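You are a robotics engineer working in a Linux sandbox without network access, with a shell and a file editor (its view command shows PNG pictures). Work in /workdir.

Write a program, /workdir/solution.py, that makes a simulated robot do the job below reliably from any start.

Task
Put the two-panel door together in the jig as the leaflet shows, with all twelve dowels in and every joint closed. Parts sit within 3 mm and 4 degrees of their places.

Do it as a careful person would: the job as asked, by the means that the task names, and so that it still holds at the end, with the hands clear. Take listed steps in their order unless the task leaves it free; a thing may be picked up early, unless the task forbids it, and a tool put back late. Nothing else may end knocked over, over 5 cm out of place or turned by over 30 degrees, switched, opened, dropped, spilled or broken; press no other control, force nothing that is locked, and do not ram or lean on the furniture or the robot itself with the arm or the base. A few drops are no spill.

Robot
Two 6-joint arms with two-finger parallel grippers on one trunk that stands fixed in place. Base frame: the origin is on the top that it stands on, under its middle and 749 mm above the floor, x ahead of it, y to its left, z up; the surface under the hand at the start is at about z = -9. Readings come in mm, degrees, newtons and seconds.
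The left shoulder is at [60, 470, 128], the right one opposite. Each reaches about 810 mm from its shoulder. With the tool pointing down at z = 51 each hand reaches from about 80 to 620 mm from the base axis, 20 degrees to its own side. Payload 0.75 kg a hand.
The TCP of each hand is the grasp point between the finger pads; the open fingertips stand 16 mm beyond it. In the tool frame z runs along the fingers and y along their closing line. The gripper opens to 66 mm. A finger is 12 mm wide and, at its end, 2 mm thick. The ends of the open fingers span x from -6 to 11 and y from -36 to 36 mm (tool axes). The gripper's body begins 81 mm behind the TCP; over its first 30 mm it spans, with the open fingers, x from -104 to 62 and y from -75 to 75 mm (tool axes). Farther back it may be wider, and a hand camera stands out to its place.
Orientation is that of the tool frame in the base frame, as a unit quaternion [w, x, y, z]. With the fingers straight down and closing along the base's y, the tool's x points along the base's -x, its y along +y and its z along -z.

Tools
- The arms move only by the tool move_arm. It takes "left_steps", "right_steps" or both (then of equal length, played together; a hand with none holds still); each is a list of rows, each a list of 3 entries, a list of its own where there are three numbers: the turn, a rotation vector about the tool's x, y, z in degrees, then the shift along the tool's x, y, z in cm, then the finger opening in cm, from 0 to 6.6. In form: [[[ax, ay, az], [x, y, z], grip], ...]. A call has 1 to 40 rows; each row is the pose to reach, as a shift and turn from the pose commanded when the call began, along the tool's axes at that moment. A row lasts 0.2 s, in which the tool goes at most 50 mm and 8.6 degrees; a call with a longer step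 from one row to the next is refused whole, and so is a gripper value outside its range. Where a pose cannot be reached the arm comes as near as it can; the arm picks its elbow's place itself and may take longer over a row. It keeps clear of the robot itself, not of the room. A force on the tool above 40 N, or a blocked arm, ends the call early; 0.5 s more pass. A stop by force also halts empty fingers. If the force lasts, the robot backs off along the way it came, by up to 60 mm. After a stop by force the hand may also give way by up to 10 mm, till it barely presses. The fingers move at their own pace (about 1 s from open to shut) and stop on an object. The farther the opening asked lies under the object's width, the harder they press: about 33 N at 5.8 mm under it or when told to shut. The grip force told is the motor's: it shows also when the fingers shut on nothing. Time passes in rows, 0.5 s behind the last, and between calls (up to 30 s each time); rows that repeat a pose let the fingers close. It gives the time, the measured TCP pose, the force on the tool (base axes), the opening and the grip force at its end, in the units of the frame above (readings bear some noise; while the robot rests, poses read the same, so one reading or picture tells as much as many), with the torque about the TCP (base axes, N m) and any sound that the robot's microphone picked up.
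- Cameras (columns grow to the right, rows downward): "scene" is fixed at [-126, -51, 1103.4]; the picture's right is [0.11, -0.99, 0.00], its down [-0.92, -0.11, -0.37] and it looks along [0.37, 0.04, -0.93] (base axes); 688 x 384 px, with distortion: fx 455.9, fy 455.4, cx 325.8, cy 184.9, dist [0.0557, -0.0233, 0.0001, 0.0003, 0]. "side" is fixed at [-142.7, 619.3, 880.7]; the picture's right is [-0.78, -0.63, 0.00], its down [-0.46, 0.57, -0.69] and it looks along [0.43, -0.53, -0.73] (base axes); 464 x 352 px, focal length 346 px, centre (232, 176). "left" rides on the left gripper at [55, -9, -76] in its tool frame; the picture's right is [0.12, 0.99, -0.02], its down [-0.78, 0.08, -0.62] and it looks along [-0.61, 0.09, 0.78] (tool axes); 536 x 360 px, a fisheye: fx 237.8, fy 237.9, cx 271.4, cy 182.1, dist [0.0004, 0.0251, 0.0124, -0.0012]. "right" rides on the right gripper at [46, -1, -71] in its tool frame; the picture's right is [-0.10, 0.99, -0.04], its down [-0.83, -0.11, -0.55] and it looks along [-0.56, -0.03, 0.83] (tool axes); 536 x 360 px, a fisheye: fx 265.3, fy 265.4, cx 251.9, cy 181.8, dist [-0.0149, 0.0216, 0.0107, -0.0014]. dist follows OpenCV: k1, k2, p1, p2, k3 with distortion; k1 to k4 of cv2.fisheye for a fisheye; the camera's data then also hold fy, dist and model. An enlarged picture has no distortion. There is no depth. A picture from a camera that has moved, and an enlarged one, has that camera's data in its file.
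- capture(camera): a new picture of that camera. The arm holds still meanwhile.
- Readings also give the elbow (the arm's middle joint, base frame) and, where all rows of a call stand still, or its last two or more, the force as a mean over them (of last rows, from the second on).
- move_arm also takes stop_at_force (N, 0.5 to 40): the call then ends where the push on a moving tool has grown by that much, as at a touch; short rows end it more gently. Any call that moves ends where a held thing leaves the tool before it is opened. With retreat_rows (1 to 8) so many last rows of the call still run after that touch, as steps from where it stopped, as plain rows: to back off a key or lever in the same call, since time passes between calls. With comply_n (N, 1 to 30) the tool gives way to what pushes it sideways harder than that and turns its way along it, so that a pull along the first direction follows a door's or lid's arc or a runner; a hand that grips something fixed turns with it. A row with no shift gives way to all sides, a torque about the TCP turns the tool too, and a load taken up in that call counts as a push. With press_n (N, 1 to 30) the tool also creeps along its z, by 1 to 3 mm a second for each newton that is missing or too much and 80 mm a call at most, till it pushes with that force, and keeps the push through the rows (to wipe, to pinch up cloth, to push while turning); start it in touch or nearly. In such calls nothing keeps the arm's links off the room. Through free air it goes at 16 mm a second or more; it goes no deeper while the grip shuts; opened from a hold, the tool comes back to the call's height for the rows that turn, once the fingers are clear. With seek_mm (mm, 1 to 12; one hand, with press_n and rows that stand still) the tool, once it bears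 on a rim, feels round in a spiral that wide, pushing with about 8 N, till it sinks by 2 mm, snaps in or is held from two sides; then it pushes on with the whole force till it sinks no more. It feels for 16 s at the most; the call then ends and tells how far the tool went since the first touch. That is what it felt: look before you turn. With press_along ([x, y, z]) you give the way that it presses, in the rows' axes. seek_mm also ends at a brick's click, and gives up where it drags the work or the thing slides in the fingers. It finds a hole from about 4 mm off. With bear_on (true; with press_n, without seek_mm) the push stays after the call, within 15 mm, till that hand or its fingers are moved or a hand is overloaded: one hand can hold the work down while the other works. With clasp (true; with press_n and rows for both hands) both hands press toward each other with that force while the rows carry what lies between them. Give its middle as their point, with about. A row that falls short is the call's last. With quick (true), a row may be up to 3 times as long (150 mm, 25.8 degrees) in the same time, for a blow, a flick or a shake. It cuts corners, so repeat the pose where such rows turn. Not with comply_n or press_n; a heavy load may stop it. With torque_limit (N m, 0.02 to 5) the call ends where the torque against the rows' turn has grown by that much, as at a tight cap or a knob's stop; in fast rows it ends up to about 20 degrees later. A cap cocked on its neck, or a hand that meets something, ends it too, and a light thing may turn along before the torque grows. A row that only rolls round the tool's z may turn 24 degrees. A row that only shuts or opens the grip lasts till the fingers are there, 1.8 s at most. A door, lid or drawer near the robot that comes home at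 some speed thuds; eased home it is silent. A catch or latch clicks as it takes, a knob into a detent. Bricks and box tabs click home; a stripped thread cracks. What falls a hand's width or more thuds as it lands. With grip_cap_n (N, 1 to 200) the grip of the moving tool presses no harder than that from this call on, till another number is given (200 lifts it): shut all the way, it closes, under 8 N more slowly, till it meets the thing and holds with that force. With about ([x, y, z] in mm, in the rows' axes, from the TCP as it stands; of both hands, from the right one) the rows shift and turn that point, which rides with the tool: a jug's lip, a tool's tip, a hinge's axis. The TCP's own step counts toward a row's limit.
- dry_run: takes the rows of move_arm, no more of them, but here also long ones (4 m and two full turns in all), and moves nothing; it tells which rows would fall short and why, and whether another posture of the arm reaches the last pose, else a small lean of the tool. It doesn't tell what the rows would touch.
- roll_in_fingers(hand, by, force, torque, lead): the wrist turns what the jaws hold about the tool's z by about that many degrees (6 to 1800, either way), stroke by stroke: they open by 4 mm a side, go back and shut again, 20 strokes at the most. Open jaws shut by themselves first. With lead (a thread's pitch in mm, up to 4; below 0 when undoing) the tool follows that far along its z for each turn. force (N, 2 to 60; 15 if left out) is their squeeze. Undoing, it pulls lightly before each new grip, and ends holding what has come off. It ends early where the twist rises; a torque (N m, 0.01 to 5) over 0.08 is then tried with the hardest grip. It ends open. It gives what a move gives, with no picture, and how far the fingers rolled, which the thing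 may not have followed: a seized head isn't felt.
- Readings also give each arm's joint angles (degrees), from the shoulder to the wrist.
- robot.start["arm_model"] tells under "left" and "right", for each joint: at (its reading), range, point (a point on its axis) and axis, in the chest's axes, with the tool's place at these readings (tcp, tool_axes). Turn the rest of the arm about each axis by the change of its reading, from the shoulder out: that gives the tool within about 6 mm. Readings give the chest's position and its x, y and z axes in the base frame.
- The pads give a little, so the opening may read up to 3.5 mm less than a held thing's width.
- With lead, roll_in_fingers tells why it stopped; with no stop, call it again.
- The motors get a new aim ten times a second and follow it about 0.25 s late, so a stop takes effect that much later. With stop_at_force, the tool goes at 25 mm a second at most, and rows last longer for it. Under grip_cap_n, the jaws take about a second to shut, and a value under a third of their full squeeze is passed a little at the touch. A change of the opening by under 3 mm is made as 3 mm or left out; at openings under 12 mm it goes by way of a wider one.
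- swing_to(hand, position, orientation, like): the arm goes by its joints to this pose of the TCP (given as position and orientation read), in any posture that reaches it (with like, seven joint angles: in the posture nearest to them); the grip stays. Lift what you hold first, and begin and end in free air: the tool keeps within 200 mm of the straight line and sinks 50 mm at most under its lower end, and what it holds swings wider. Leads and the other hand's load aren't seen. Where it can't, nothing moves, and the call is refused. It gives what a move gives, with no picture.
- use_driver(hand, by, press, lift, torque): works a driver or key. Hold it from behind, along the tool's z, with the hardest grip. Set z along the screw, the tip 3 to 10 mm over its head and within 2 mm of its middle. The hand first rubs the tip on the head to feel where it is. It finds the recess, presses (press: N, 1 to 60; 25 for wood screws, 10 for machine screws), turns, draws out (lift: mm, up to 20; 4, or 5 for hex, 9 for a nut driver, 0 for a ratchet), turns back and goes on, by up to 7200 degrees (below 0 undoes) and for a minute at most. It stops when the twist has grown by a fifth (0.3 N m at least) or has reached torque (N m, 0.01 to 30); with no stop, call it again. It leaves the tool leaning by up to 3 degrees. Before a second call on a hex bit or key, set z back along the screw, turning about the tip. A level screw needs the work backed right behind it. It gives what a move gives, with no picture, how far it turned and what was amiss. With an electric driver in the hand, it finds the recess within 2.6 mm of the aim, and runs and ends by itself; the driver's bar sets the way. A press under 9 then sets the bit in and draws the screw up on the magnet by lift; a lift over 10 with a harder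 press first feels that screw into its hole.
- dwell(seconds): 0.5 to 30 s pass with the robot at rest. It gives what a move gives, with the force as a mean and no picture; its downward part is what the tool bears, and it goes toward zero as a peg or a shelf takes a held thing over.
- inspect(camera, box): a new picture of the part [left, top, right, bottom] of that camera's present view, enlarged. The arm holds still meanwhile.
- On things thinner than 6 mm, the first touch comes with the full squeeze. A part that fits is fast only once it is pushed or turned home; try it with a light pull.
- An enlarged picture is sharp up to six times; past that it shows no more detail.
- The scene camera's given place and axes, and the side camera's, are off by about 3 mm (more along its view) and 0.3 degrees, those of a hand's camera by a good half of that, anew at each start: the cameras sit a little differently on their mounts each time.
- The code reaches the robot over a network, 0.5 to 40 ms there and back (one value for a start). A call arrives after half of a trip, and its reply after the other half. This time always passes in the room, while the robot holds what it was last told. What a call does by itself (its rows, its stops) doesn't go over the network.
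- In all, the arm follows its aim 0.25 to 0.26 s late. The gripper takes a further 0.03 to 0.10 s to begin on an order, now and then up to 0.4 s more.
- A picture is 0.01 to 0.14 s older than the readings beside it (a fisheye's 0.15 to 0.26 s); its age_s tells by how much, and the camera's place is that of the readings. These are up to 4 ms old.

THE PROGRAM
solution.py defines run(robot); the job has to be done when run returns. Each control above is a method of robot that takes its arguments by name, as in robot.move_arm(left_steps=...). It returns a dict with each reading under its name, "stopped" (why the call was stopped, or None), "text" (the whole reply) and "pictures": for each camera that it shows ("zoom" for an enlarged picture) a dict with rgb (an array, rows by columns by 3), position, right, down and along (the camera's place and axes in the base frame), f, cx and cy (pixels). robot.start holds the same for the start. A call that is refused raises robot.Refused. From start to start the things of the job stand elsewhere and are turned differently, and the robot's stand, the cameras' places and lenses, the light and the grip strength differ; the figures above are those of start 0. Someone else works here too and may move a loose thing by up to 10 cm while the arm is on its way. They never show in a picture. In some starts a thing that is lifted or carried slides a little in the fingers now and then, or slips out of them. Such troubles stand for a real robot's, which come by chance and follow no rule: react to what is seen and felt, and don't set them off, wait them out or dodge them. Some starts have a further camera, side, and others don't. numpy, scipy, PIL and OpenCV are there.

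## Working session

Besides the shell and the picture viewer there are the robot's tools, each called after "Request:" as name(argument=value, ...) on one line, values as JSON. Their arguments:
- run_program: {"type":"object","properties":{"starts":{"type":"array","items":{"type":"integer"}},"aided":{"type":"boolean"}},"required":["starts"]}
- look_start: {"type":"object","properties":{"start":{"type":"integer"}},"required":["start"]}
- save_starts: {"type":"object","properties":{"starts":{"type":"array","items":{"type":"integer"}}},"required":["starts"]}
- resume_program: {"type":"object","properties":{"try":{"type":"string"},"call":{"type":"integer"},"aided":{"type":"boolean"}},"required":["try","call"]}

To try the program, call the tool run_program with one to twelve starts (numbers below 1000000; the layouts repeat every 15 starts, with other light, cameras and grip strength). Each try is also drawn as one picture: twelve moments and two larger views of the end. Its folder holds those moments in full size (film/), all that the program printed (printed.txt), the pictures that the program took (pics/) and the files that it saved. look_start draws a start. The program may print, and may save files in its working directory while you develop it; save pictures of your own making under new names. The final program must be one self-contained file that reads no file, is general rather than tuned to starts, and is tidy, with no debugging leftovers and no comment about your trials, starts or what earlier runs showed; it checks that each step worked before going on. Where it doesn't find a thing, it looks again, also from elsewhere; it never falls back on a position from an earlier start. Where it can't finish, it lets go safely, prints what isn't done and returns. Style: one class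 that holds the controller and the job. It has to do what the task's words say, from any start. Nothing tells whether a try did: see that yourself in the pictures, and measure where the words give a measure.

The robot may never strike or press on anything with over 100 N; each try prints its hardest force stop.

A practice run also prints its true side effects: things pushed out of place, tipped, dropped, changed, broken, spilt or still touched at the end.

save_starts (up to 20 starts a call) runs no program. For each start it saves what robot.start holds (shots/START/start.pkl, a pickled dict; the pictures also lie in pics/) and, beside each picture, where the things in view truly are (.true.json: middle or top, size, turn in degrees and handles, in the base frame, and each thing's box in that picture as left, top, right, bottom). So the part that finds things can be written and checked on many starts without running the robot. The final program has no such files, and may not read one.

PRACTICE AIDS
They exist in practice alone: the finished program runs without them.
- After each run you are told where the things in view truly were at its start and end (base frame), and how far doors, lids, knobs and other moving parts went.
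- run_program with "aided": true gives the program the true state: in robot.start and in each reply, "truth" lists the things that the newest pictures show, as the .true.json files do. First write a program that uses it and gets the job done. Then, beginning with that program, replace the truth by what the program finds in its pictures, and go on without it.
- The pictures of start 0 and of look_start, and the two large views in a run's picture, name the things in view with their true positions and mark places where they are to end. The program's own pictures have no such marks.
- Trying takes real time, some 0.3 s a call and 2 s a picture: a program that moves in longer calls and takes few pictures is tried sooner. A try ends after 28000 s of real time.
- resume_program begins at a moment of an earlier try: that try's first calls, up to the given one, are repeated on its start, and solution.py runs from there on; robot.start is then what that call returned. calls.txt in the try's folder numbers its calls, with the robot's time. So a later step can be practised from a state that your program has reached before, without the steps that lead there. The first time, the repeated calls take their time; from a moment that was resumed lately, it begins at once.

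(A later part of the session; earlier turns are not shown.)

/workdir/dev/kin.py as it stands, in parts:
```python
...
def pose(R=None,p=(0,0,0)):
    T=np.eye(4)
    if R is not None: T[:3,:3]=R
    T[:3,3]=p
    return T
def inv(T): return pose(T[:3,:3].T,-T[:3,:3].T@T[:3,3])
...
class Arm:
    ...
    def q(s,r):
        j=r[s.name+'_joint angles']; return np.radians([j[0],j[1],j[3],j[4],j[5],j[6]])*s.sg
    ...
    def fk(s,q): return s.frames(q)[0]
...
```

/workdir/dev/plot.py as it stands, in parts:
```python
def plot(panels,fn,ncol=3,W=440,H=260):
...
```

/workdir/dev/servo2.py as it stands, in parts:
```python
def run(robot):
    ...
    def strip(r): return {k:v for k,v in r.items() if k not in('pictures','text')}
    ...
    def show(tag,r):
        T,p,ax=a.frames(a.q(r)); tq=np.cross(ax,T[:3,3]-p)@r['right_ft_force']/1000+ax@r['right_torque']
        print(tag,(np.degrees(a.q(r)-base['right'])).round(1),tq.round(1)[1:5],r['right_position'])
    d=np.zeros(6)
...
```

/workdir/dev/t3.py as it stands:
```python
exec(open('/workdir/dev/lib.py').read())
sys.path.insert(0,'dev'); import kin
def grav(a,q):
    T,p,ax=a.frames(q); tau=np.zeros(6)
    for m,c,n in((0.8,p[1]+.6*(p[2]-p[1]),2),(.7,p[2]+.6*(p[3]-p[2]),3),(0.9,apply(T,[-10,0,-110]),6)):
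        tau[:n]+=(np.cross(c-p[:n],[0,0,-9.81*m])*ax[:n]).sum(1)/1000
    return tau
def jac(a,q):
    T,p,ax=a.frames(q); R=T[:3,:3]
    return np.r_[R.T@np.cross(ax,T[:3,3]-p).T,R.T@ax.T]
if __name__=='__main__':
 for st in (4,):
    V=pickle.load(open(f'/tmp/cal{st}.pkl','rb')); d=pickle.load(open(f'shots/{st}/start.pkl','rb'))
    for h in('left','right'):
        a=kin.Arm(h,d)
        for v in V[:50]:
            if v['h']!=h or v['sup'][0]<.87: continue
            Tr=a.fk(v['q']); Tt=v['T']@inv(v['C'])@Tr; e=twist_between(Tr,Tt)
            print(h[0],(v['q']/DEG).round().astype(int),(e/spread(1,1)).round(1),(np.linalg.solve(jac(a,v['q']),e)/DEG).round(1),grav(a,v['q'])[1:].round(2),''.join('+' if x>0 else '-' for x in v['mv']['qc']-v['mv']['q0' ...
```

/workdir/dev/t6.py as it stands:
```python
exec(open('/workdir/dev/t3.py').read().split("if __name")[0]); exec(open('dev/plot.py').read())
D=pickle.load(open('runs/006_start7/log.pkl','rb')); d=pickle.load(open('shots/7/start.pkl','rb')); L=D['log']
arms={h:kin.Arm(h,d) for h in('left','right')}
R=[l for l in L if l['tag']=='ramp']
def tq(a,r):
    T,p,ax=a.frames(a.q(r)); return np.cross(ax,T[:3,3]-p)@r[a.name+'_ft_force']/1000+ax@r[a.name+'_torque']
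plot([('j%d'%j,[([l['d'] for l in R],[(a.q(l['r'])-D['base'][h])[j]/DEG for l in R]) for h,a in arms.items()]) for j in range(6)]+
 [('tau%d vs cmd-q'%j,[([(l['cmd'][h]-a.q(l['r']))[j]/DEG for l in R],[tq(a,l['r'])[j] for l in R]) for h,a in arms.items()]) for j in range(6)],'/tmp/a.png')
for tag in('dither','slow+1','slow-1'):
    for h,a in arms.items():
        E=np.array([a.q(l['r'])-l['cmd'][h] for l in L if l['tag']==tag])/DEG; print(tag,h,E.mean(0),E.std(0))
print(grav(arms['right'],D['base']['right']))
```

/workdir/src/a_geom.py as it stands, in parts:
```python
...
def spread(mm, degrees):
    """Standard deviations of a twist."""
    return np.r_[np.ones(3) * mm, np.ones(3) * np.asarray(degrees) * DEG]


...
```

```bash
cd /workdir; cat > dev/t7.py <<'E'
exec(open('/workdir/dev/t6.py').read().split("plot([")[0])
for h,a in arms.items():
  for name,S in (('ramp',R[36:60]),('slow+',[l for l in L if l['tag']=='slow+1']),('slow-',[l for l in L if l['tag']=='slow-1']),('dither',[l for l in L if l['tag']=='dither'])):
    E=np.array([a.q(l['r'])-l['cmd'][h] for l in S]); E-=E.mean(0); J=jac(a,D['base'][h]); X=E@J.T/spread(1,1)
    print(h,name,E.std(0)/DEG,X.std(0),'indep',np.sqrt((J**2)@E.var(0))/spread(1,1))
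a=arms['right']
for l in R[36:56]: print(((a.q(l['r'])-D['base']['right'])/DEG).round(1),((a.q(l['r'])-l['cmd']['right'])/DEG).round(2),tq(a,l['r']).round(1))
E
python3 dev/t7.py | sed 's/  */ /g'
```

```text
left ramp [0.07 0.15 0.12 0.12 0.19 0.11] [0.64 0.41 0.75 0.17 0.17 0.12] indep [0.85 0.75 1.24 0.2 0.21 0.14]
left slow+ [0.1 0.12 0.13 0.14 0.14 0.15] [0.7 0.63 0.48 0.13 0.15 0.08] indep [0.88 0.81 1.08 0.18 0.19 0.19]
left slow- [0.08 0.08 0.12 0.13 0.17 0.14] [0.59 0.34 1.06 0.1 0.08 0.19] indep [0.85 0.79 0.83 0.18 0.18 0.17]
left dither [0.16 0.13 0.25 0.07 0.15 0.19] [1.53 0.85 1.24 0.17 0.18 0.07] indep [1.42 1.2 1.52 0.22 0.24 0.26]
right ramp [0.09 0.13 0.19 0.14 0.21 0.12] [0.89 0.65 0.7 0.19 0.2 0.1 ] indep [1.16 0.93 1.29 0.23 0.24 0.16]
right slow+ [0.12 0.07 0.16 0.07 0.19 0.2 ] [0.62 0.58 0.87 0.1 0.09 0.1 ] indep [1.02 0.95 0.9 0.19 0.19 0.23]
right slow- [0.14 0.11 0.22 0.06 0.17 0.25] [0.59 0.85 0.38 0.05 0.06 0.14] indep [1.26 1.06 1.33 0.2 0.22 0.29]
right dither [0.12 0.14 0.15 0.08 0.19 0.15] [0.87 1.07 1.13 0.19 0.21 0.12] indep [1.01 0.96 1.25 0.2 0.21 0.2 ]
[0.4 1.9 0.6 0.3 0.9 0.3] [0.1 1.63 0.3 0.05 0.66 0.08] [-0.1 0.6 0.4 -0. 0. 0.1]
[ 0.4 1.9 0.6 -0.1 0.7 0.3] [ 0.19 1.72 0.39 -0.26 0.55 0.17] [ 0. 1. 0.7 -0. 0. 0.1]
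[ 0.4 1.6 0.6 -0.1 0. 0.3] [ 0.28 1.5 0.48 -0.18 -0.06 0.26] [ 0.4 0.1 -1.2 0.4 -0.9 -0. ]
[ 0.3 1.6 0.6 -0.1 0.1 0.3] [ 0.27 1.59 0.57 -0.09 0.12 0.34] [-0.2 0.6 -0.7 0. -0.8 0.1]
[-0. 1.4 0.6 -0.1 0. -0.1] [0.05 1.48 0.66 0. 0.11 0.03] [-0.1 0.3 -1. 0.1 -0.7 0. ]
[-0.1 1.4 0.6 -0.4 -0.1 -0.3] [ 0.04 1.57 0.74 -0.21 0.1 -0.08] [-0.2 0.4 -0.5 0. -0.5 0. ]
[-0.1 1.3 0.6 -0.4 -0.1 -0.3] [ 0.13 1.56 0.83 -0.12 0.19 0.01] [ 0.1 1. -0.1 0.1 -0.5 0. ]
[-0.3 1.3 0.4 -0.4 0. -0.4] [ 0.02 1.64 0.72 -0.04 0.38 -0. ] [0.4 1.2 0.9 0.1 0. 0.1]
[-0.3 1. 0.4 -0.4 -0.2 -0.6] [ 0.1 1.43 0.81 0.05 0.26 -0.12] [0.2 1.1 0.7 0.1 0. 0.1]
[-0.4 1. 0.3 -0.4 -0.2 -0.7] [ 0.09 1.52 0.8 0.14 0.35 -0.13] [-0.1 1.3 1. -0.1 0. 0.1]
[-0.5 0.7 0.3 -0.9 -0.5 -0.7] [ 0.08 1.31 0.88 -0.27 0.14 -0.04] [-0.2 1. 0.3 -0.1 -0.2 -0. ]
[-0.5 0.7 0.1 -0.9 -0.5 -0.7] [ 0.17 1.39 0.77 -0.18 0.23 0.05] [-0. 1.2 1. -0.2 0.1 -0. ]
[-0.6 0.7 -0. -0.9 -0.5 -0.9] [ 0.16 1.48 0.76 -0.1 0.31 -0.07] [ 0.3 1.1 0.6 0.1 -0.2 0.1]
[-0.6 0.3 -0. -0.9 -1.1 -0.9] [ 0.24 1.17 0.85 -0.01 -0.2 0.02] [ 0.4 0.5 -0.5 0.3 -0.6 0. ]
[-0.9 0.3 -0. -0.9 -0.9 -0.9] [0.03 1.26 0.94 0.08 0.09 0.11] [ 0.1 1. 0.7 0. -0. 0. ]
[-0.9 0.3 -0. -1.2 -0.9 -0.9] [ 0.12 1.35 1.02 -0.13 0.18 0.2 ] [ 0.2 1. 0.5 0.1 -0.1 0.1]
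[-1. 0.3 -0.4 -1.2 -0.7 -1.1] [ 0.11 1.43 0.71 -0.04 0.47 0.09] [0.3 0.7 0.5 0.1 0.1 0.1]
[-1. 0.3 -0.4 -1.2 -0.8 -1.2] [0.2 1.52 0.8 0.04 0.45 0.07] [ 0.3 1.2 1.3 -0. 0.4 0. ]
[-1.1 0.1 -0.5 -1.7 -1.2 -1.3] [ 0.18 1.41 0.79 -0.37 0.14 0.06] [ 0.2 1.2 0.5 0. -0.1 -0. ]
[-1.1 0.1 -0.7 -1.8 -1.2 -1.3] [ 0.27 1.5 0.67 -0.38 0.23 0.15] [ 0.3 1.1 1. -0. 0.2 0. ]
```

```bash
cd /workdir; python3 - <<'E'
s=open('dev/servo.py').read()
s=s[:s.index("    tk=360")]
s+='''    cur={h:arms[h].fk(base[h]) for h in arms}; B=dict(cur)
    def go(tag,ds):
        kw={}
        for h in arms:
            rows=[]
            for d in ds:
                T=pose(None,d)@B[h]; D=inv(cur[h])@T; rows.append([[0,0,0],list(D[:3,3]/10),6.6])
            kw[h+'_steps']=rows; cur[h]=T
        r=robot.move_arm(**kw); log.append(dict(tag=tag,r=strip(r),d=ds[-1]))
    for name,zs in (('n4',[8,16,16,12,8,4,0]),('n8',[6,12,12,10,8,6,4,3,2,1,0])):
        for x in [0,0,0]+list(np.arange(0,4,.25)): go(name,[(x,x*.7,z) for z in zs])
    for x in np.arange(4,14,.25): go('x',[(x,2.8,0)])
    for z in np.arange(0,-20,-.5): go('z',[(14,2.8,z)])
    pickle.dump(dict(log=log,base=base),open('log.pkl','wb'))
'''
open('dev/servo2.py','w').write(s)
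E
cat dev/kin.py dev/servo2.py > solution.py
```

```text
(no output)
```

Request:
run_program(starts=[7])

```text
start 7: the program ran to its end; ended at 151 s after 120 calls; force stops 0; side effects: none; picture: runs/008_start7/film.png
truly, at the start (base frame, mm): door stile middle [423.0, -42.0, 7.0], turned -78.0 degrees; door stile middle [233.0, 10.0, 8.0], turned -89.0 degrees; single-grooved rail middle [324.0, 247.0, 13.0], turned -87.0 degrees; twin-grooved rail middle [325.0, 312.0, 13.0], turned -93.0 degrees; single-grooved rail middle [331.0, 396.0, 13.0], turned -103.0 degrees; door panel middle [352.0, -393.0, 93.0], turned -94.0 degrees; door panel middle [412.0, -396.0, 93.0], turned -94.0 degrees; fluted dowel middle [221.0, -313.0, 20.0], turned -94.0 degrees; fluted dowel middle [219.0, -342.0, 20.0], turned -94.0 degrees; fluted dowel middle [216.0, -398.0, 20.0], turned -94.0 degrees; fluted dowel middle [214.0, -426.0, 20.0], turned -94.0 degrees; fluted dowel middle [212.0, -454.0, 20.0], turned -94.0 degrees; fluted dowel middle [253.0, -316.0, 20.0], turned -94.0 degrees; fluted dowel middle [244.0, -456.0, 20.0], turned -94.0 degrees; door leaflet middle [683.0, 291.0, 123.0], turned -95.0 degrees
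truly, at the end (base frame, mm): door stile middle [423.0, -42.0, 7.0], turned -78.0 degrees; door stile middle [233.0, 10.0, 8.0], turned -89.0 degrees; single-grooved rail middle [324.0, 247.0, 13.0], turned -87.0 degrees; twin-grooved rail middle [325.0, 312.0, 13.0], turned -93.0 degrees; single-grooved rail middle [331.0, 396.0, 13.0], turned -103.0 degrees; door panel middle [352.0, -393.0, 93.0], turned -94.0 degrees; door panel middle [412.0, -396.0, 93.0], turned -94.0 degrees; door leaflet middle [683.0, 291.0, 123.0], turned -95.0 degrees
```

```bash
cd /workdir; cat > dev/t7.py <<'E'
exec(open('/workdir/dev/t6.py').read().split("plot([")[0].replace('006_','008_'))
P=[]
for h,a in arms.items():
  for tag in('n4','n8','x','z'):
    S=[l for l in L if l['tag']==tag]; X=np.array([l['r'][h+'_position'] for l in S])-a.fk(D['base'][h])[:3,3]-np.array([l['d'] for l in S]); n=np.arange(len(S))
    P.append((h+' '+tag+' xyz err',[(n,X[:,i]-X[:,i].mean()) for i in range(3)]))
    if tag in 'xz':
        Q=np.array([a.q(l['r']) for l in S])/DEG; P.append((h+' '+tag+' joints',[(n,Q[:,i]-Q[0,i]) for i in range(6)]))
plot(P,'/tmp/a.png')
E
python3 dev/t7.py
```

```text
(no output)
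```

View /tmp/a.png

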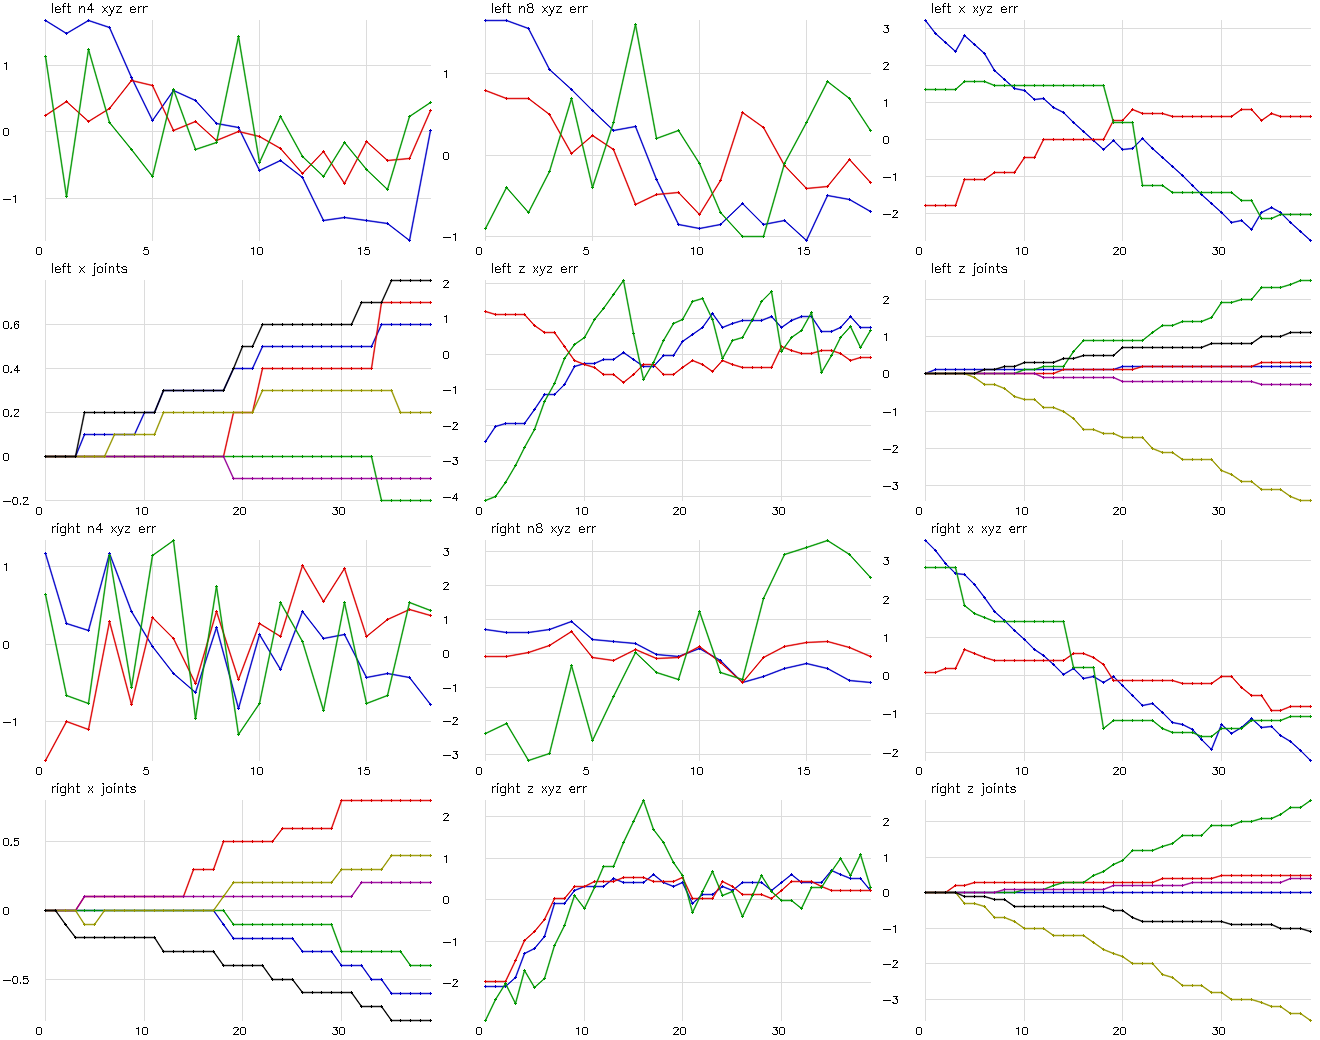

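```bash
cd /workdir && ls && wc -l src/* dev/*.py
```

```text
dev
mont.py
pics
runs
shots
solution.py
src
start0
tools_show.py
   89 src/a_geom.py
   81 src/b_shapes.py
  237 src/c_vision.py
   37 src/d_survey.py
   38 dev/ba.py
   44 dev/geo.py
   48 dev/kin.py
    3 dev/lib.py
   23 dev/ortho.py
   17 dev/plot.py
   25 dev/servo.py
   31 dev/servo2.py
   54 dev/survey.py
   11 dev/t1.py
   54 dev/t2.py
   19 dev/t3.py
   25 dev/t4.py
   25 dev/t5.py
   12 dev/t6.py
    9 dev/t7.py
  882 total
```

```bash
cd /workdir && cat src/a_geom.py src/b_shapes.py src/c_vision.py src/d_survey.py
```

```text
"""Dry-fits the two-panel door in its jig: stile, six dowels, three rails, two panels, six dowels, stile.

Lengths are in mm and angles in radians. A pose is a 4 x 4 matrix; a twist is (shift, rotation vector).
"""
import itertools
from types import SimpleNamespace as Rec

import cv2
import numpy as np
from scipy.spatial import ConvexHull
from scipy.spatial.transform import Rotation

DEG = np.pi / 180
EX, EY, EZ = np.eye(3)
DOWN = np.diag([-1.0, 1.0, -1.0])


# ---------------------------------------------------------------- poses

def turn(vector):
    return cv2.Rodrigues(np.asarray(vector, float))[0]


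def rx(angle):
    return turn(EX * angle)


def ry(angle):
    return turn(EY * angle)


def rz(angle):
    return turn(EZ * angle)


def pose(rotation=None, position=(0, 0, 0)):
    out = np.eye(4)
    if rotation is not None:
        out[:3, :3] = rotation
    out[:3, 3] = position
    return out


def shift(x=0.0, y=0.0, z=0.0):
    return pose(None, (x, y, z))


def inv(frame):
    return pose(frame[:3, :3].T, -frame[:3, :3].T @ frame[:3, 3])


def apply(frame, points):
    return np.asarray(points, float) @ frame[:3, :3].T + frame[:3, 3]


def twisted(frame, twist):
    return frame @ pose(turn(twist[3:]), twist[:3])


def twist_between(start, end):
    step = inv(start) @ end
    return np.r_[step[:3, 3], Rotation.from_matrix(step[:3, :3]).as_rotvec()]


def unit(vector):
    return vector / np.maximum(np.linalg.norm(vector, axis=-1, keepdims=True), 1e-9)


def cross_matrix(v):
    return np.array([[0, -v[2], v[1]], [v[2], 0, -v[0]], [-v[1], v[0], 0.0]])


def spread(mm, degrees):
    """Standard deviations of a twist."""
    return np.r_[np.ones(3) * mm, np.ones(3) * np.asarray(degrees) * DEG]


def node(frame):
    """A pose that pictures may correct."""
    return Rec(T=np.array(frame, float))


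def chained(chain):
    out = np.eye(4)
    for link in chain:
        out = out @ link.T
    return out


# ---------------------------------------------------------------- shapes

def solid(corners):
    corners = np.asarray(corners, float)
    middle = (corners.min(axis=0) + corners.max(axis=0)) / 2
    planes = np.unique(ConvexHull(corners).equations.round(5), axis=0)
    return Rec(corners=corners, planes=planes, middle=middle, radius=np.linalg.norm(corners - middle, axis=1).max())


def block(low, high):
    return solid(list(itertools.product(*zip(low, high))))


def line(start, end, face, other=None):
    """Points along an edge, each with the edge's direction and the normals of the faces that meet there."""
    start, end = np.array(start, float), np.array(end, float)
    length = np.linalg.norm(end - start)
    count = max(int(length / 2), 2)
    out = np.zeros((count, 4, 3))
    out[:, 0] = start + (end - start) * ((np.arange(count) + 0.75) / (count + 0.5))[:, None]
    out[:, 1:] = (end - start) / length, face, face if other is None else other
    return out


def block_edges(low, high):
    bounds, out = np.array([low, high], float), []
    for axis in range(3):
        a, b = (axis + 1) % 3, (axis + 2) % 3
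        for i, j in itertools.product((0, 1), repeat=2):
            ends = bounds.copy()
            ends[:, a], ends[:, b] = bounds[i, a], bounds[j, b]
            out.append(line(*ends, np.eye(3)[a] * (2 * i - 1), np.eye(3)[b] * (2 * j - 1)))
    return out


def hull_edges(body):
    """The edges of a convex solid."""
    on = np.abs(body.corners @ body.planes[:, :3].T + body.planes[:, 3]) < 0.01
    out = []
    for i, j in itertools.combinations(range(len(on)), 2):
        shared = np.flatnonzero(on[i] & on[j])
        if len(shared) == 2:
            out.append(line(body.corners[i], body.corners[j], *body.planes[shared, :3]))
    return out


def ring(centre, radius, up=1):
    """A hole's rim in a face across z, as four arcs."""
    angles = (np.arange(24) - 2.5) * np.pi / 12
    out = np.zeros((24, 4, 3))
    out[:, 0] = np.c_[np.cos(angles), np.sin(angles), 0 * angles] * radius + centre
    out[:, 1] = np.c_[-np.sin(angles), np.cos(angles), 0 * angles]
    out[:, 2:] = EZ * up
    return list(out.reshape(4, 6, 4, 3))


def rod_outline(rod, eye):
    """The silhouette of a dowel that stands along z: its two sides and its chamfered ends."""
    sight = eye - rod.middle
    toward = unit(sight * [1, 1, 0])
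    side = np.cross(EZ, toward)
    heights = np.linspace(-1, 1, 21)[:, None] * (rod.half - rod.taper - 0.5) * EZ
    points = [rod.middle + heights + sign * side * rod.radius for sign in (-1, 1)]
    ways = [np.tile(EZ, (21, 1))] * 2
    angles = np.linspace(-0.9, 0.9, 7)[:, None]
    for end in (-1, 1):
        slope = (sight[2] * end - rod.half) / max(np.linalg.norm(sight[:2]), 1e-6)
        outward = -toward * np.sign(slope)
        tip_shows = abs(slope) * (rod.radius - rod.tip) < rod.taper
        radius, height = (rod.tip, rod.half) if tip_shows else (rod.radius, rod.half - rod.taper)
        points.append(rod.middle + end * height * EZ + radius * (np.cos(angles) * outward + np.sin(angles) * side))
        ways.append(np.cos(angles) * side - np.sin(angles) * outward)
    return np.concatenate(points), np.concatenate(ways), np.repeat(np.arange(4), [21, 21, 7, 7])


def make_shape(solids, edges=(), rods=()):
    edges = list(edges)
    return Rec(solids=solids, rods=list(rods), edges=np.concatenate(edges) if edges else np.zeros((0, 4, 3)),
               lines=np.repeat(np.arange(len(edges)), [len(edge) for edge in edges]).astype(np.int64))


# ---------------------------------------------------------------- fitting outlines to pictures

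def camera_pose(picture):
    axes = np.c_[picture["right"], picture["down"], picture["along"]]
    return pose(Rotation.from_matrix(axes).as_matrix(), picture["position"])


def make_view(picture, chain, things, screens=()):
    """A picture with its camera's chain of poses, the (shape, chain) pairs in it and what else hides them."""
    image = cv2.GaussianBlur(np.asarray(picture["rgb"], np.float32), (0, 0), 0.7)
    image *= 110.0 / max(np.percentile(image[::6, ::6].mean(axis=2), 70), 25.0)
    grain = np.median(np.linalg.norm(image[::4, 2::4] - image[::4, :-2:4], axis=2))
    return Rec(image=image, f=picture["f"], centre=np.array([picture["cx"], picture["cy"]]) - 0.5, chain=list(chain),
               things=list(things), screens=list(screens), floor=max(2.0, 0.6 * grain), nearness=None)


def project(view, points):
    local = apply(inv(chained(view.chain)), points)
    depth = np.maximum(local[..., 2:], 1e-3)
    return local[..., :2] / depth * view.f + view.centre, local[..., 2]


def colours(view, pixels):
    flat = np.asarray(pixels, np.float32).reshape(len(pixels), -1, 2)
    got = cv2.remap(view.image, flat[..., 0], flat[..., 1], cv2.INTER_LINEAR, borderMode=cv2.BORDER_REPLICATE)
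    return got.reshape(np.shape(pixels)[:-1] + (3,))


def in_frame(view, pixels, depth, border=4):
    size = np.array(view.image.shape[1::-1])
    return (depth > 15) & (pixels > border).all(axis=-1) & (pixels < size - 1 - border).all(axis=-1)


def blocked(eye, points, bodies):
    """Which points a convex solid of the (shape, chain) pairs hides from the eye."""
    out = np.zeros(len(points), bool)
    if not len(points):
        return out
    for shape, chain in bodies:
        back = inv(chained(chain))
        start = apply(back, eye)
        rays = apply(back, points) - start
        lengths = np.linalg.norm(rays, axis=1)
        for solid in shape.solids:
            along = np.clip(rays @ (solid.middle - start) / lengths ** 2, 0, 1)
            close = np.linalg.norm(start + rays * along[:, None] - solid.middle, axis=1) < solid.radius
            which = np.flatnonzero(close & ~out)
            if not len(which):
                continue
            rate = rays[which] @ solid.planes[:, :3].T
            rate[np.abs(rate) < 1e-9] = 1e-9
            at = -(solid.planes[:, :3] @ start + solid.planes[:, 3] + 0.15) / rate
            enter = np.where(rate < 0, at, 0).max(axis=1).clip(0)
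            leave = np.where(rate > 0, at, 1).min(axis=1).clip(max=1)
            out[which] = leave > enter
    return out


def seen(view, points):
    pixels, depth = project(view, points)
    return in_frame(view, pixels, depth) & ~blocked(chained(view.chain)[:3, 3], points, view.things + view.screens)


def outline(view, shape, chain, pitch):
    """Points of a shape's edges that show in a view, with their directions, in the shape's frame."""
    frame = chained(chain)
    eye = chained(view.chain)[:3, 3]
    local_eye = apply(inv(frame), eye)
    sight = unit(local_eye - shape.edges[:, 0])
    facing = np.einsum("nj,nkj->nk", sight, shape.edges[:, 2:]).max(axis=1) > 0.1
    points, ways, lines = [shape.edges[facing, 0]], [shape.edges[facing, 1]], [shape.lines[facing]]
    for number, rod in enumerate(shape.rods):
        rod_points, rod_ways, rod_lines = rod_outline(rod, local_eye)
        points.append(rod_points)
        ways.append(rod_ways)
        lines.append(rod_lines + 1000 + 20 * number)
    points, ways, lines = np.concatenate(points), np.concatenate(ways), np.concatenate(lines)
    pixels, depth = project(view, apply(frame, points))
    keep = np.flatnonzero(in_frame(view, pixels, depth))
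    cells = (pixels[keep] // pitch).astype(np.int64)
    keep = keep[np.unique((lines[keep] * 1000 + cells[:, 0]) * 1000 + cells[:, 1], return_index=True)[1]]
    keep = keep[~blocked(eye, apply(frame, points[keep]), view.things + view.screens)]
    return Rec(view=view, shape=shape, chain=chain, points=points[keep], ways=ways[keep], lines=lines[keep])


def locate(trace):
    frame = chained(trace.chain)
    trace.world = apply(frame, trace.points)
    trace.pixels, trace.depth = project(trace.view, trace.world)


def pixel_jacobian(trace, nodes):
    """How a trace's pixels move with a twist of each node: points x 2 x (6 a node)."""
    view = trace.view
    axes = chained(view.chain)[:3, :3]
    flat = (trace.pixels - view.centre) / view.f
    by_world = (axes.T[None, :2] - flat[:, :, None] * axes.T[None, 2:]) * (view.f / trace.depth)[:, None, None]
    out = np.zeros((len(flat), 2, 6 * len(nodes)))
    for sign, chain in ((1, trace.chain), (-1, view.chain)):
        frame = np.eye(4)
        for link in chain:
            frame = frame @ link.T
            for k, free in enumerate(nodes):
                if free is link:
                    by_shift = sign * by_world @ frame[:3, :3]
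                    out[:, :, 6 * k:6 * k + 3] += by_shift
                    out[:, :, 6 * k + 3:6 * k + 6] += np.cross(apply(inv(frame), trace.world)[:, None], by_shift)
    return out


def traces_of(views, nodes, pitch, only=None):
    traces = []
    for view in views:
        for shape, chain in view.things:
            moves = any(sum(link is free for link in chain + view.chain) == 1 for free in nodes) or not nodes
            if not moves or (only is not None and not any(chain[-1] is link for link in only)):
                continue
            trace = outline(view, shape, chain, pitch)
            if len(trace.points):
                locate(trace)
                ahead = project(view, apply(chained(chain), trace.points + 0.2 * trace.ways))[0]
                trace.along = unit(ahead - trace.pixels)
                trace.normal = trace.along[:, ::-1] * [1, -1]
                traces.append(trace)
    return traces


def find_edges(trace, reach):
    """Looks across each outline point for up to four steps in colour."""
    steps = np.arange(-int(reach) - 2, int(reach) + 3)
    spots = (trace.pixels[:, None, None] + trace.normal[:, None, None] * steps[None, :, None, None]
             + trace.along[:, None, None] * np.array([-1.3, 0, 1.3])[None, None, :, None])
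    profile = colours(trace.view, spots).mean(axis=2)
    slope = np.linalg.norm(profile[:, 2:] - profile[:, :-2], axis=2) / 2
    before, here, after = slope[:, :-2], slope[:, 1:-1], slope[:, 2:]
    peaks = np.where((here > before) & (here >= after) & (here > trace.view.floor), here, 0)
    offsets = steps[2:-2] + 0.5 * (before - after) / np.minimum(before - 2 * here + after, -1e-6)
    best = np.argsort(-peaks, axis=1)[:, :4]
    strength = np.take_along_axis(peaks, best, axis=1)
    trace.trust = strength ** 2 / (strength ** 2 + (3 * trace.view.floor) ** 2)
    offsets = np.where(strength > 0, np.take_along_axis(offsets, best, axis=1), 0)
    trace.found = (trace.pixels * trace.normal).sum(axis=1)[:, None] + offsets


def match_edges(trace, width):
    """Gives each outline point its likeliest edge, the distance to it and a weight."""
    gaps = trace.found - (trace.pixels * trace.normal).sum(axis=1)[:, None]
    weights = trace.trust / (1 + (gaps / width) ** 2) ** 2
    pick = weights.argmax(axis=1)[:, None]
    trace.gap = np.take_along_axis(gaps, pick, axis=1)[:, 0]
    trace.weight = np.take_along_axis(weights, pick, axis=1)[:, 0]


def fit(views, free, reaches=(8, 4, 2), only=None, pitch=8):
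    """Moves nodes till the outlines lie on the pictures' edges.

    free lists (node, spread or covariance[, expected pose]). Gives the traces and what the pictures alone tell.
    """
    nodes = [entry[0] for entry in free]
    means = [entry[2] if len(entry) > 2 else entry[0].T.copy() for entry in free]
    size = 6 * len(nodes)
    prior = np.zeros((size, size))
    for k, entry in enumerate(free):
        doubt = np.diag(np.maximum(entry[1], 1e-6) ** 2) if np.ndim(entry[1]) == 1 else entry[1]
        prior[6 * k:6 * k + 6, 6 * k:6 * k + 6] = np.linalg.inv(doubt)
    traces, info, pull = [], np.zeros((size, size)), np.zeros(size)
    for reach in reaches:
        traces = traces_of(views, nodes, pitch, only)
        for trace in traces:
            find_edges(trace, reach)
            trace.rows = np.einsum("ni,nij->nj", trace.normal, pixel_jacobian(trace, nodes))
            counts = np.unique(trace.lines, return_inverse=True, return_counts=True)
            trace.share = 1 / (0.35 ** 2 + 0.2 ** 2 * counts[2][counts[1]])
        for width in np.maximum(np.array([0.8, 0.6, 0.45, 0.35]) * reach, 1.0):
            info, pull = np.zeros((size, size)), np.zeros(size)
            for trace in traces:
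                locate(trace)
                match_edges(trace, width)
                weighted = trace.rows.T * (trace.weight * trace.share / max(width / 1.5, 1) ** 2)
                info += weighted @ trace.rows
                pull += weighted @ trace.gap
            back = np.concatenate([twist_between(link.T, mean) for link, mean in zip(nodes, means)])
            step = np.linalg.solve(info + prior, pull + prior @ back)
            pull -= info @ step
            for k, link in enumerate(nodes):
                link.T = twisted(link.T, step[6 * k:6 * k + 6])
    for trace in traces:
        locate(trace)
        match_edges(trace, 1.5)
    return Rec(traces=traces, info=info, pull=pull, doubt=np.linalg.inv(info + prior))


def support(traces, link=None):
    """The share of outline points that lie on an edge, and their number."""
    hits = [(np.abs(t.gap) < 1.3) & (t.weight > 0.05) for t in traces if link is None or t.chain[-1] is link]
    hits = np.concatenate(hits) if hits else np.zeros(0)
    return hits.sum() / max(len(hits), 1), int(hits.sum())


def edge_nearness(view):
    """For eight directions, each pixel's distance to the next edge that runs that way."""
    if view.nearness is None:
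        smooth = cv2.GaussianBlur(view.image, (0, 0), 0.8)
        gx, gy = (cv2.Sobel(smooth, cv2.CV_32F, a, 1 - a) / 8 for a in (1, 0))
        xx, yy, xy = (gx * gx).sum(axis=2), (gy * gy).sum(axis=2), (gx * gy).sum(axis=2)
        angle = 0.5 * np.arctan2(2 * xy, xx - yy)
        size = np.sqrt(xx + yy) * 16
        edges = cv2.Canny((size * np.cos(angle)).astype(np.int16), (size * np.sin(angle)).astype(np.int16),
                          24 * view.floor, 56 * view.floor, L2gradient=True) > 0
        view.nearness = np.stack([
            cv2.distanceTransform(np.uint8(~(edges & (np.abs(np.sin(angle - k * np.pi / 8)) < 0.36))), cv2.DIST_L2, 3)
            for k in range(8)])
    return view.nearness


def search(views, link, twists, width, only=None):
    """Tries many twists of one node and keeps the one whose outlines lie nearest to edges."""
    scores = np.zeros(len(twists))
    twists = np.asarray(twists, np.float32)
    for trace in traces_of(views, [link], 14, only):
        nearness = edge_nearness(trace.view)
        bins = np.round(np.arctan2(trace.normal[:, 1], trace.normal[:, 0]) / (np.pi / 8)).astype(int) % 8
        rates = pixel_jacobian(trace, [link]).astype(np.float32)
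        for k, (pixel, rate) in enumerate(zip(trace.pixels.astype(np.float32), rates)):
            u, v = (pixel[:, None] + 0.5 + rate @ twists.T).astype(int)
            inside = (u >= 0) & (v >= 0) & (u < nearness.shape[2]) & (v < nearness.shape[1])
            scores += np.where(inside, 1 / (1 + (nearness[bins[k], v * inside, u * inside] / width) ** 2), 0.25)
    if scores.any():
        link.T = twisted(link.T, twists[scores.argmax()].astype(float))


def twist_grid(spans, counts):
    axes = [np.linspace(-span, span, count) if count > 1 else [0.0] for span, count in zip(spans, counts)]
    grid = np.array(list(itertools.product(*axes)))
    return grid[np.argsort((grid ** 2 / np.maximum(spans, 1e-9) ** 2).sum(axis=1))]


# ---------------------------------------------------------------- finding things on the table

def find_slabs(view, height, size, region, yaws, count, pale):
    """Rectangles that are warmer in colour than the table, as (score, x, y, yaw) of their long side.

    region is (x from, x to, y from, y to); pale weighs lightness in, for bare wood.
    """
    cell = 2.0
    middle = np.array([region[0] + region[1], region[2] + region[3]]) / 2
    half = int((np.hypot(region[1] - region[0], region[3] - region[2]) / 2 + size[0] / 2 + 20) / cell)
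    grid = np.stack(np.meshgrid(*[np.arange(-half, half + 1) * cell] * 2), axis=-1) + middle
    pixels = project(view, np.dstack([grid, np.full(grid.shape[:2], height)]))[0]
    red, green, blue = np.log(colours(view, pixels) + 12).transpose(2, 0, 1)
    warmth = (red - blue) * (1 - pale / 2) + pale * green
    found = []
    for yaw in yaws:
        upright = cv2.getRotationMatrix2D((half, half), yaw / DEG, 1)
        turned = cv2.warpAffine(warmth, upright, warmth.shape, borderMode=cv2.BORDER_REPLICATE)
        for factor in (0.97, 1.0, 1.03):
            long, wide = (int(round(side * factor / 2 / cell)) for side in size)
            strip, cap = cv2.blur(turned, (long | 1, 3)), cv2.blur(turned, (3, 2 * wide - 3))
            sides = [np.roll(strip, (-s * (wide - 2), e * (long // 2)), (0, 1))
                     - np.roll(strip, (-s * (wide + 2), e * (long // 2)), (0, 1)) for s in (-1, 1) for e in (-1, 1)]
            sides += [np.roll(cap, -s * (long - 3), 1) - np.roll(cap, -s * (long + 3), 1) for s in (-1, 1)]
            score = np.sqrt(np.clip(sides, 0, 1)).mean(axis=0) ** 2
            peaks = np.argwhere((score == cv2.dilate(score, np.ones((15, 15)))) & (score > 0.1))
            places = (peaks[:, ::-1] - half) * cell @ rz(yaw)[:2, :2].T + middle
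            found += [(score[tuple(peak)], x, y, yaw) for peak, (x, y) in zip(peaks, places)
                      if region[0] <= x <= region[1] and region[2] <= y <= region[3]]
    kept = []
    for slab in sorted(found, reverse=True):
        apart = [np.abs(rz(-other[3])[:2, :2] @ (np.array(slab[1:3]) - other[1:3])) / size for other in kept]
        if len(kept) < count and all(gap.max() > 0.85 for gap in apart):
            kept.append(slab)
    return kept
```

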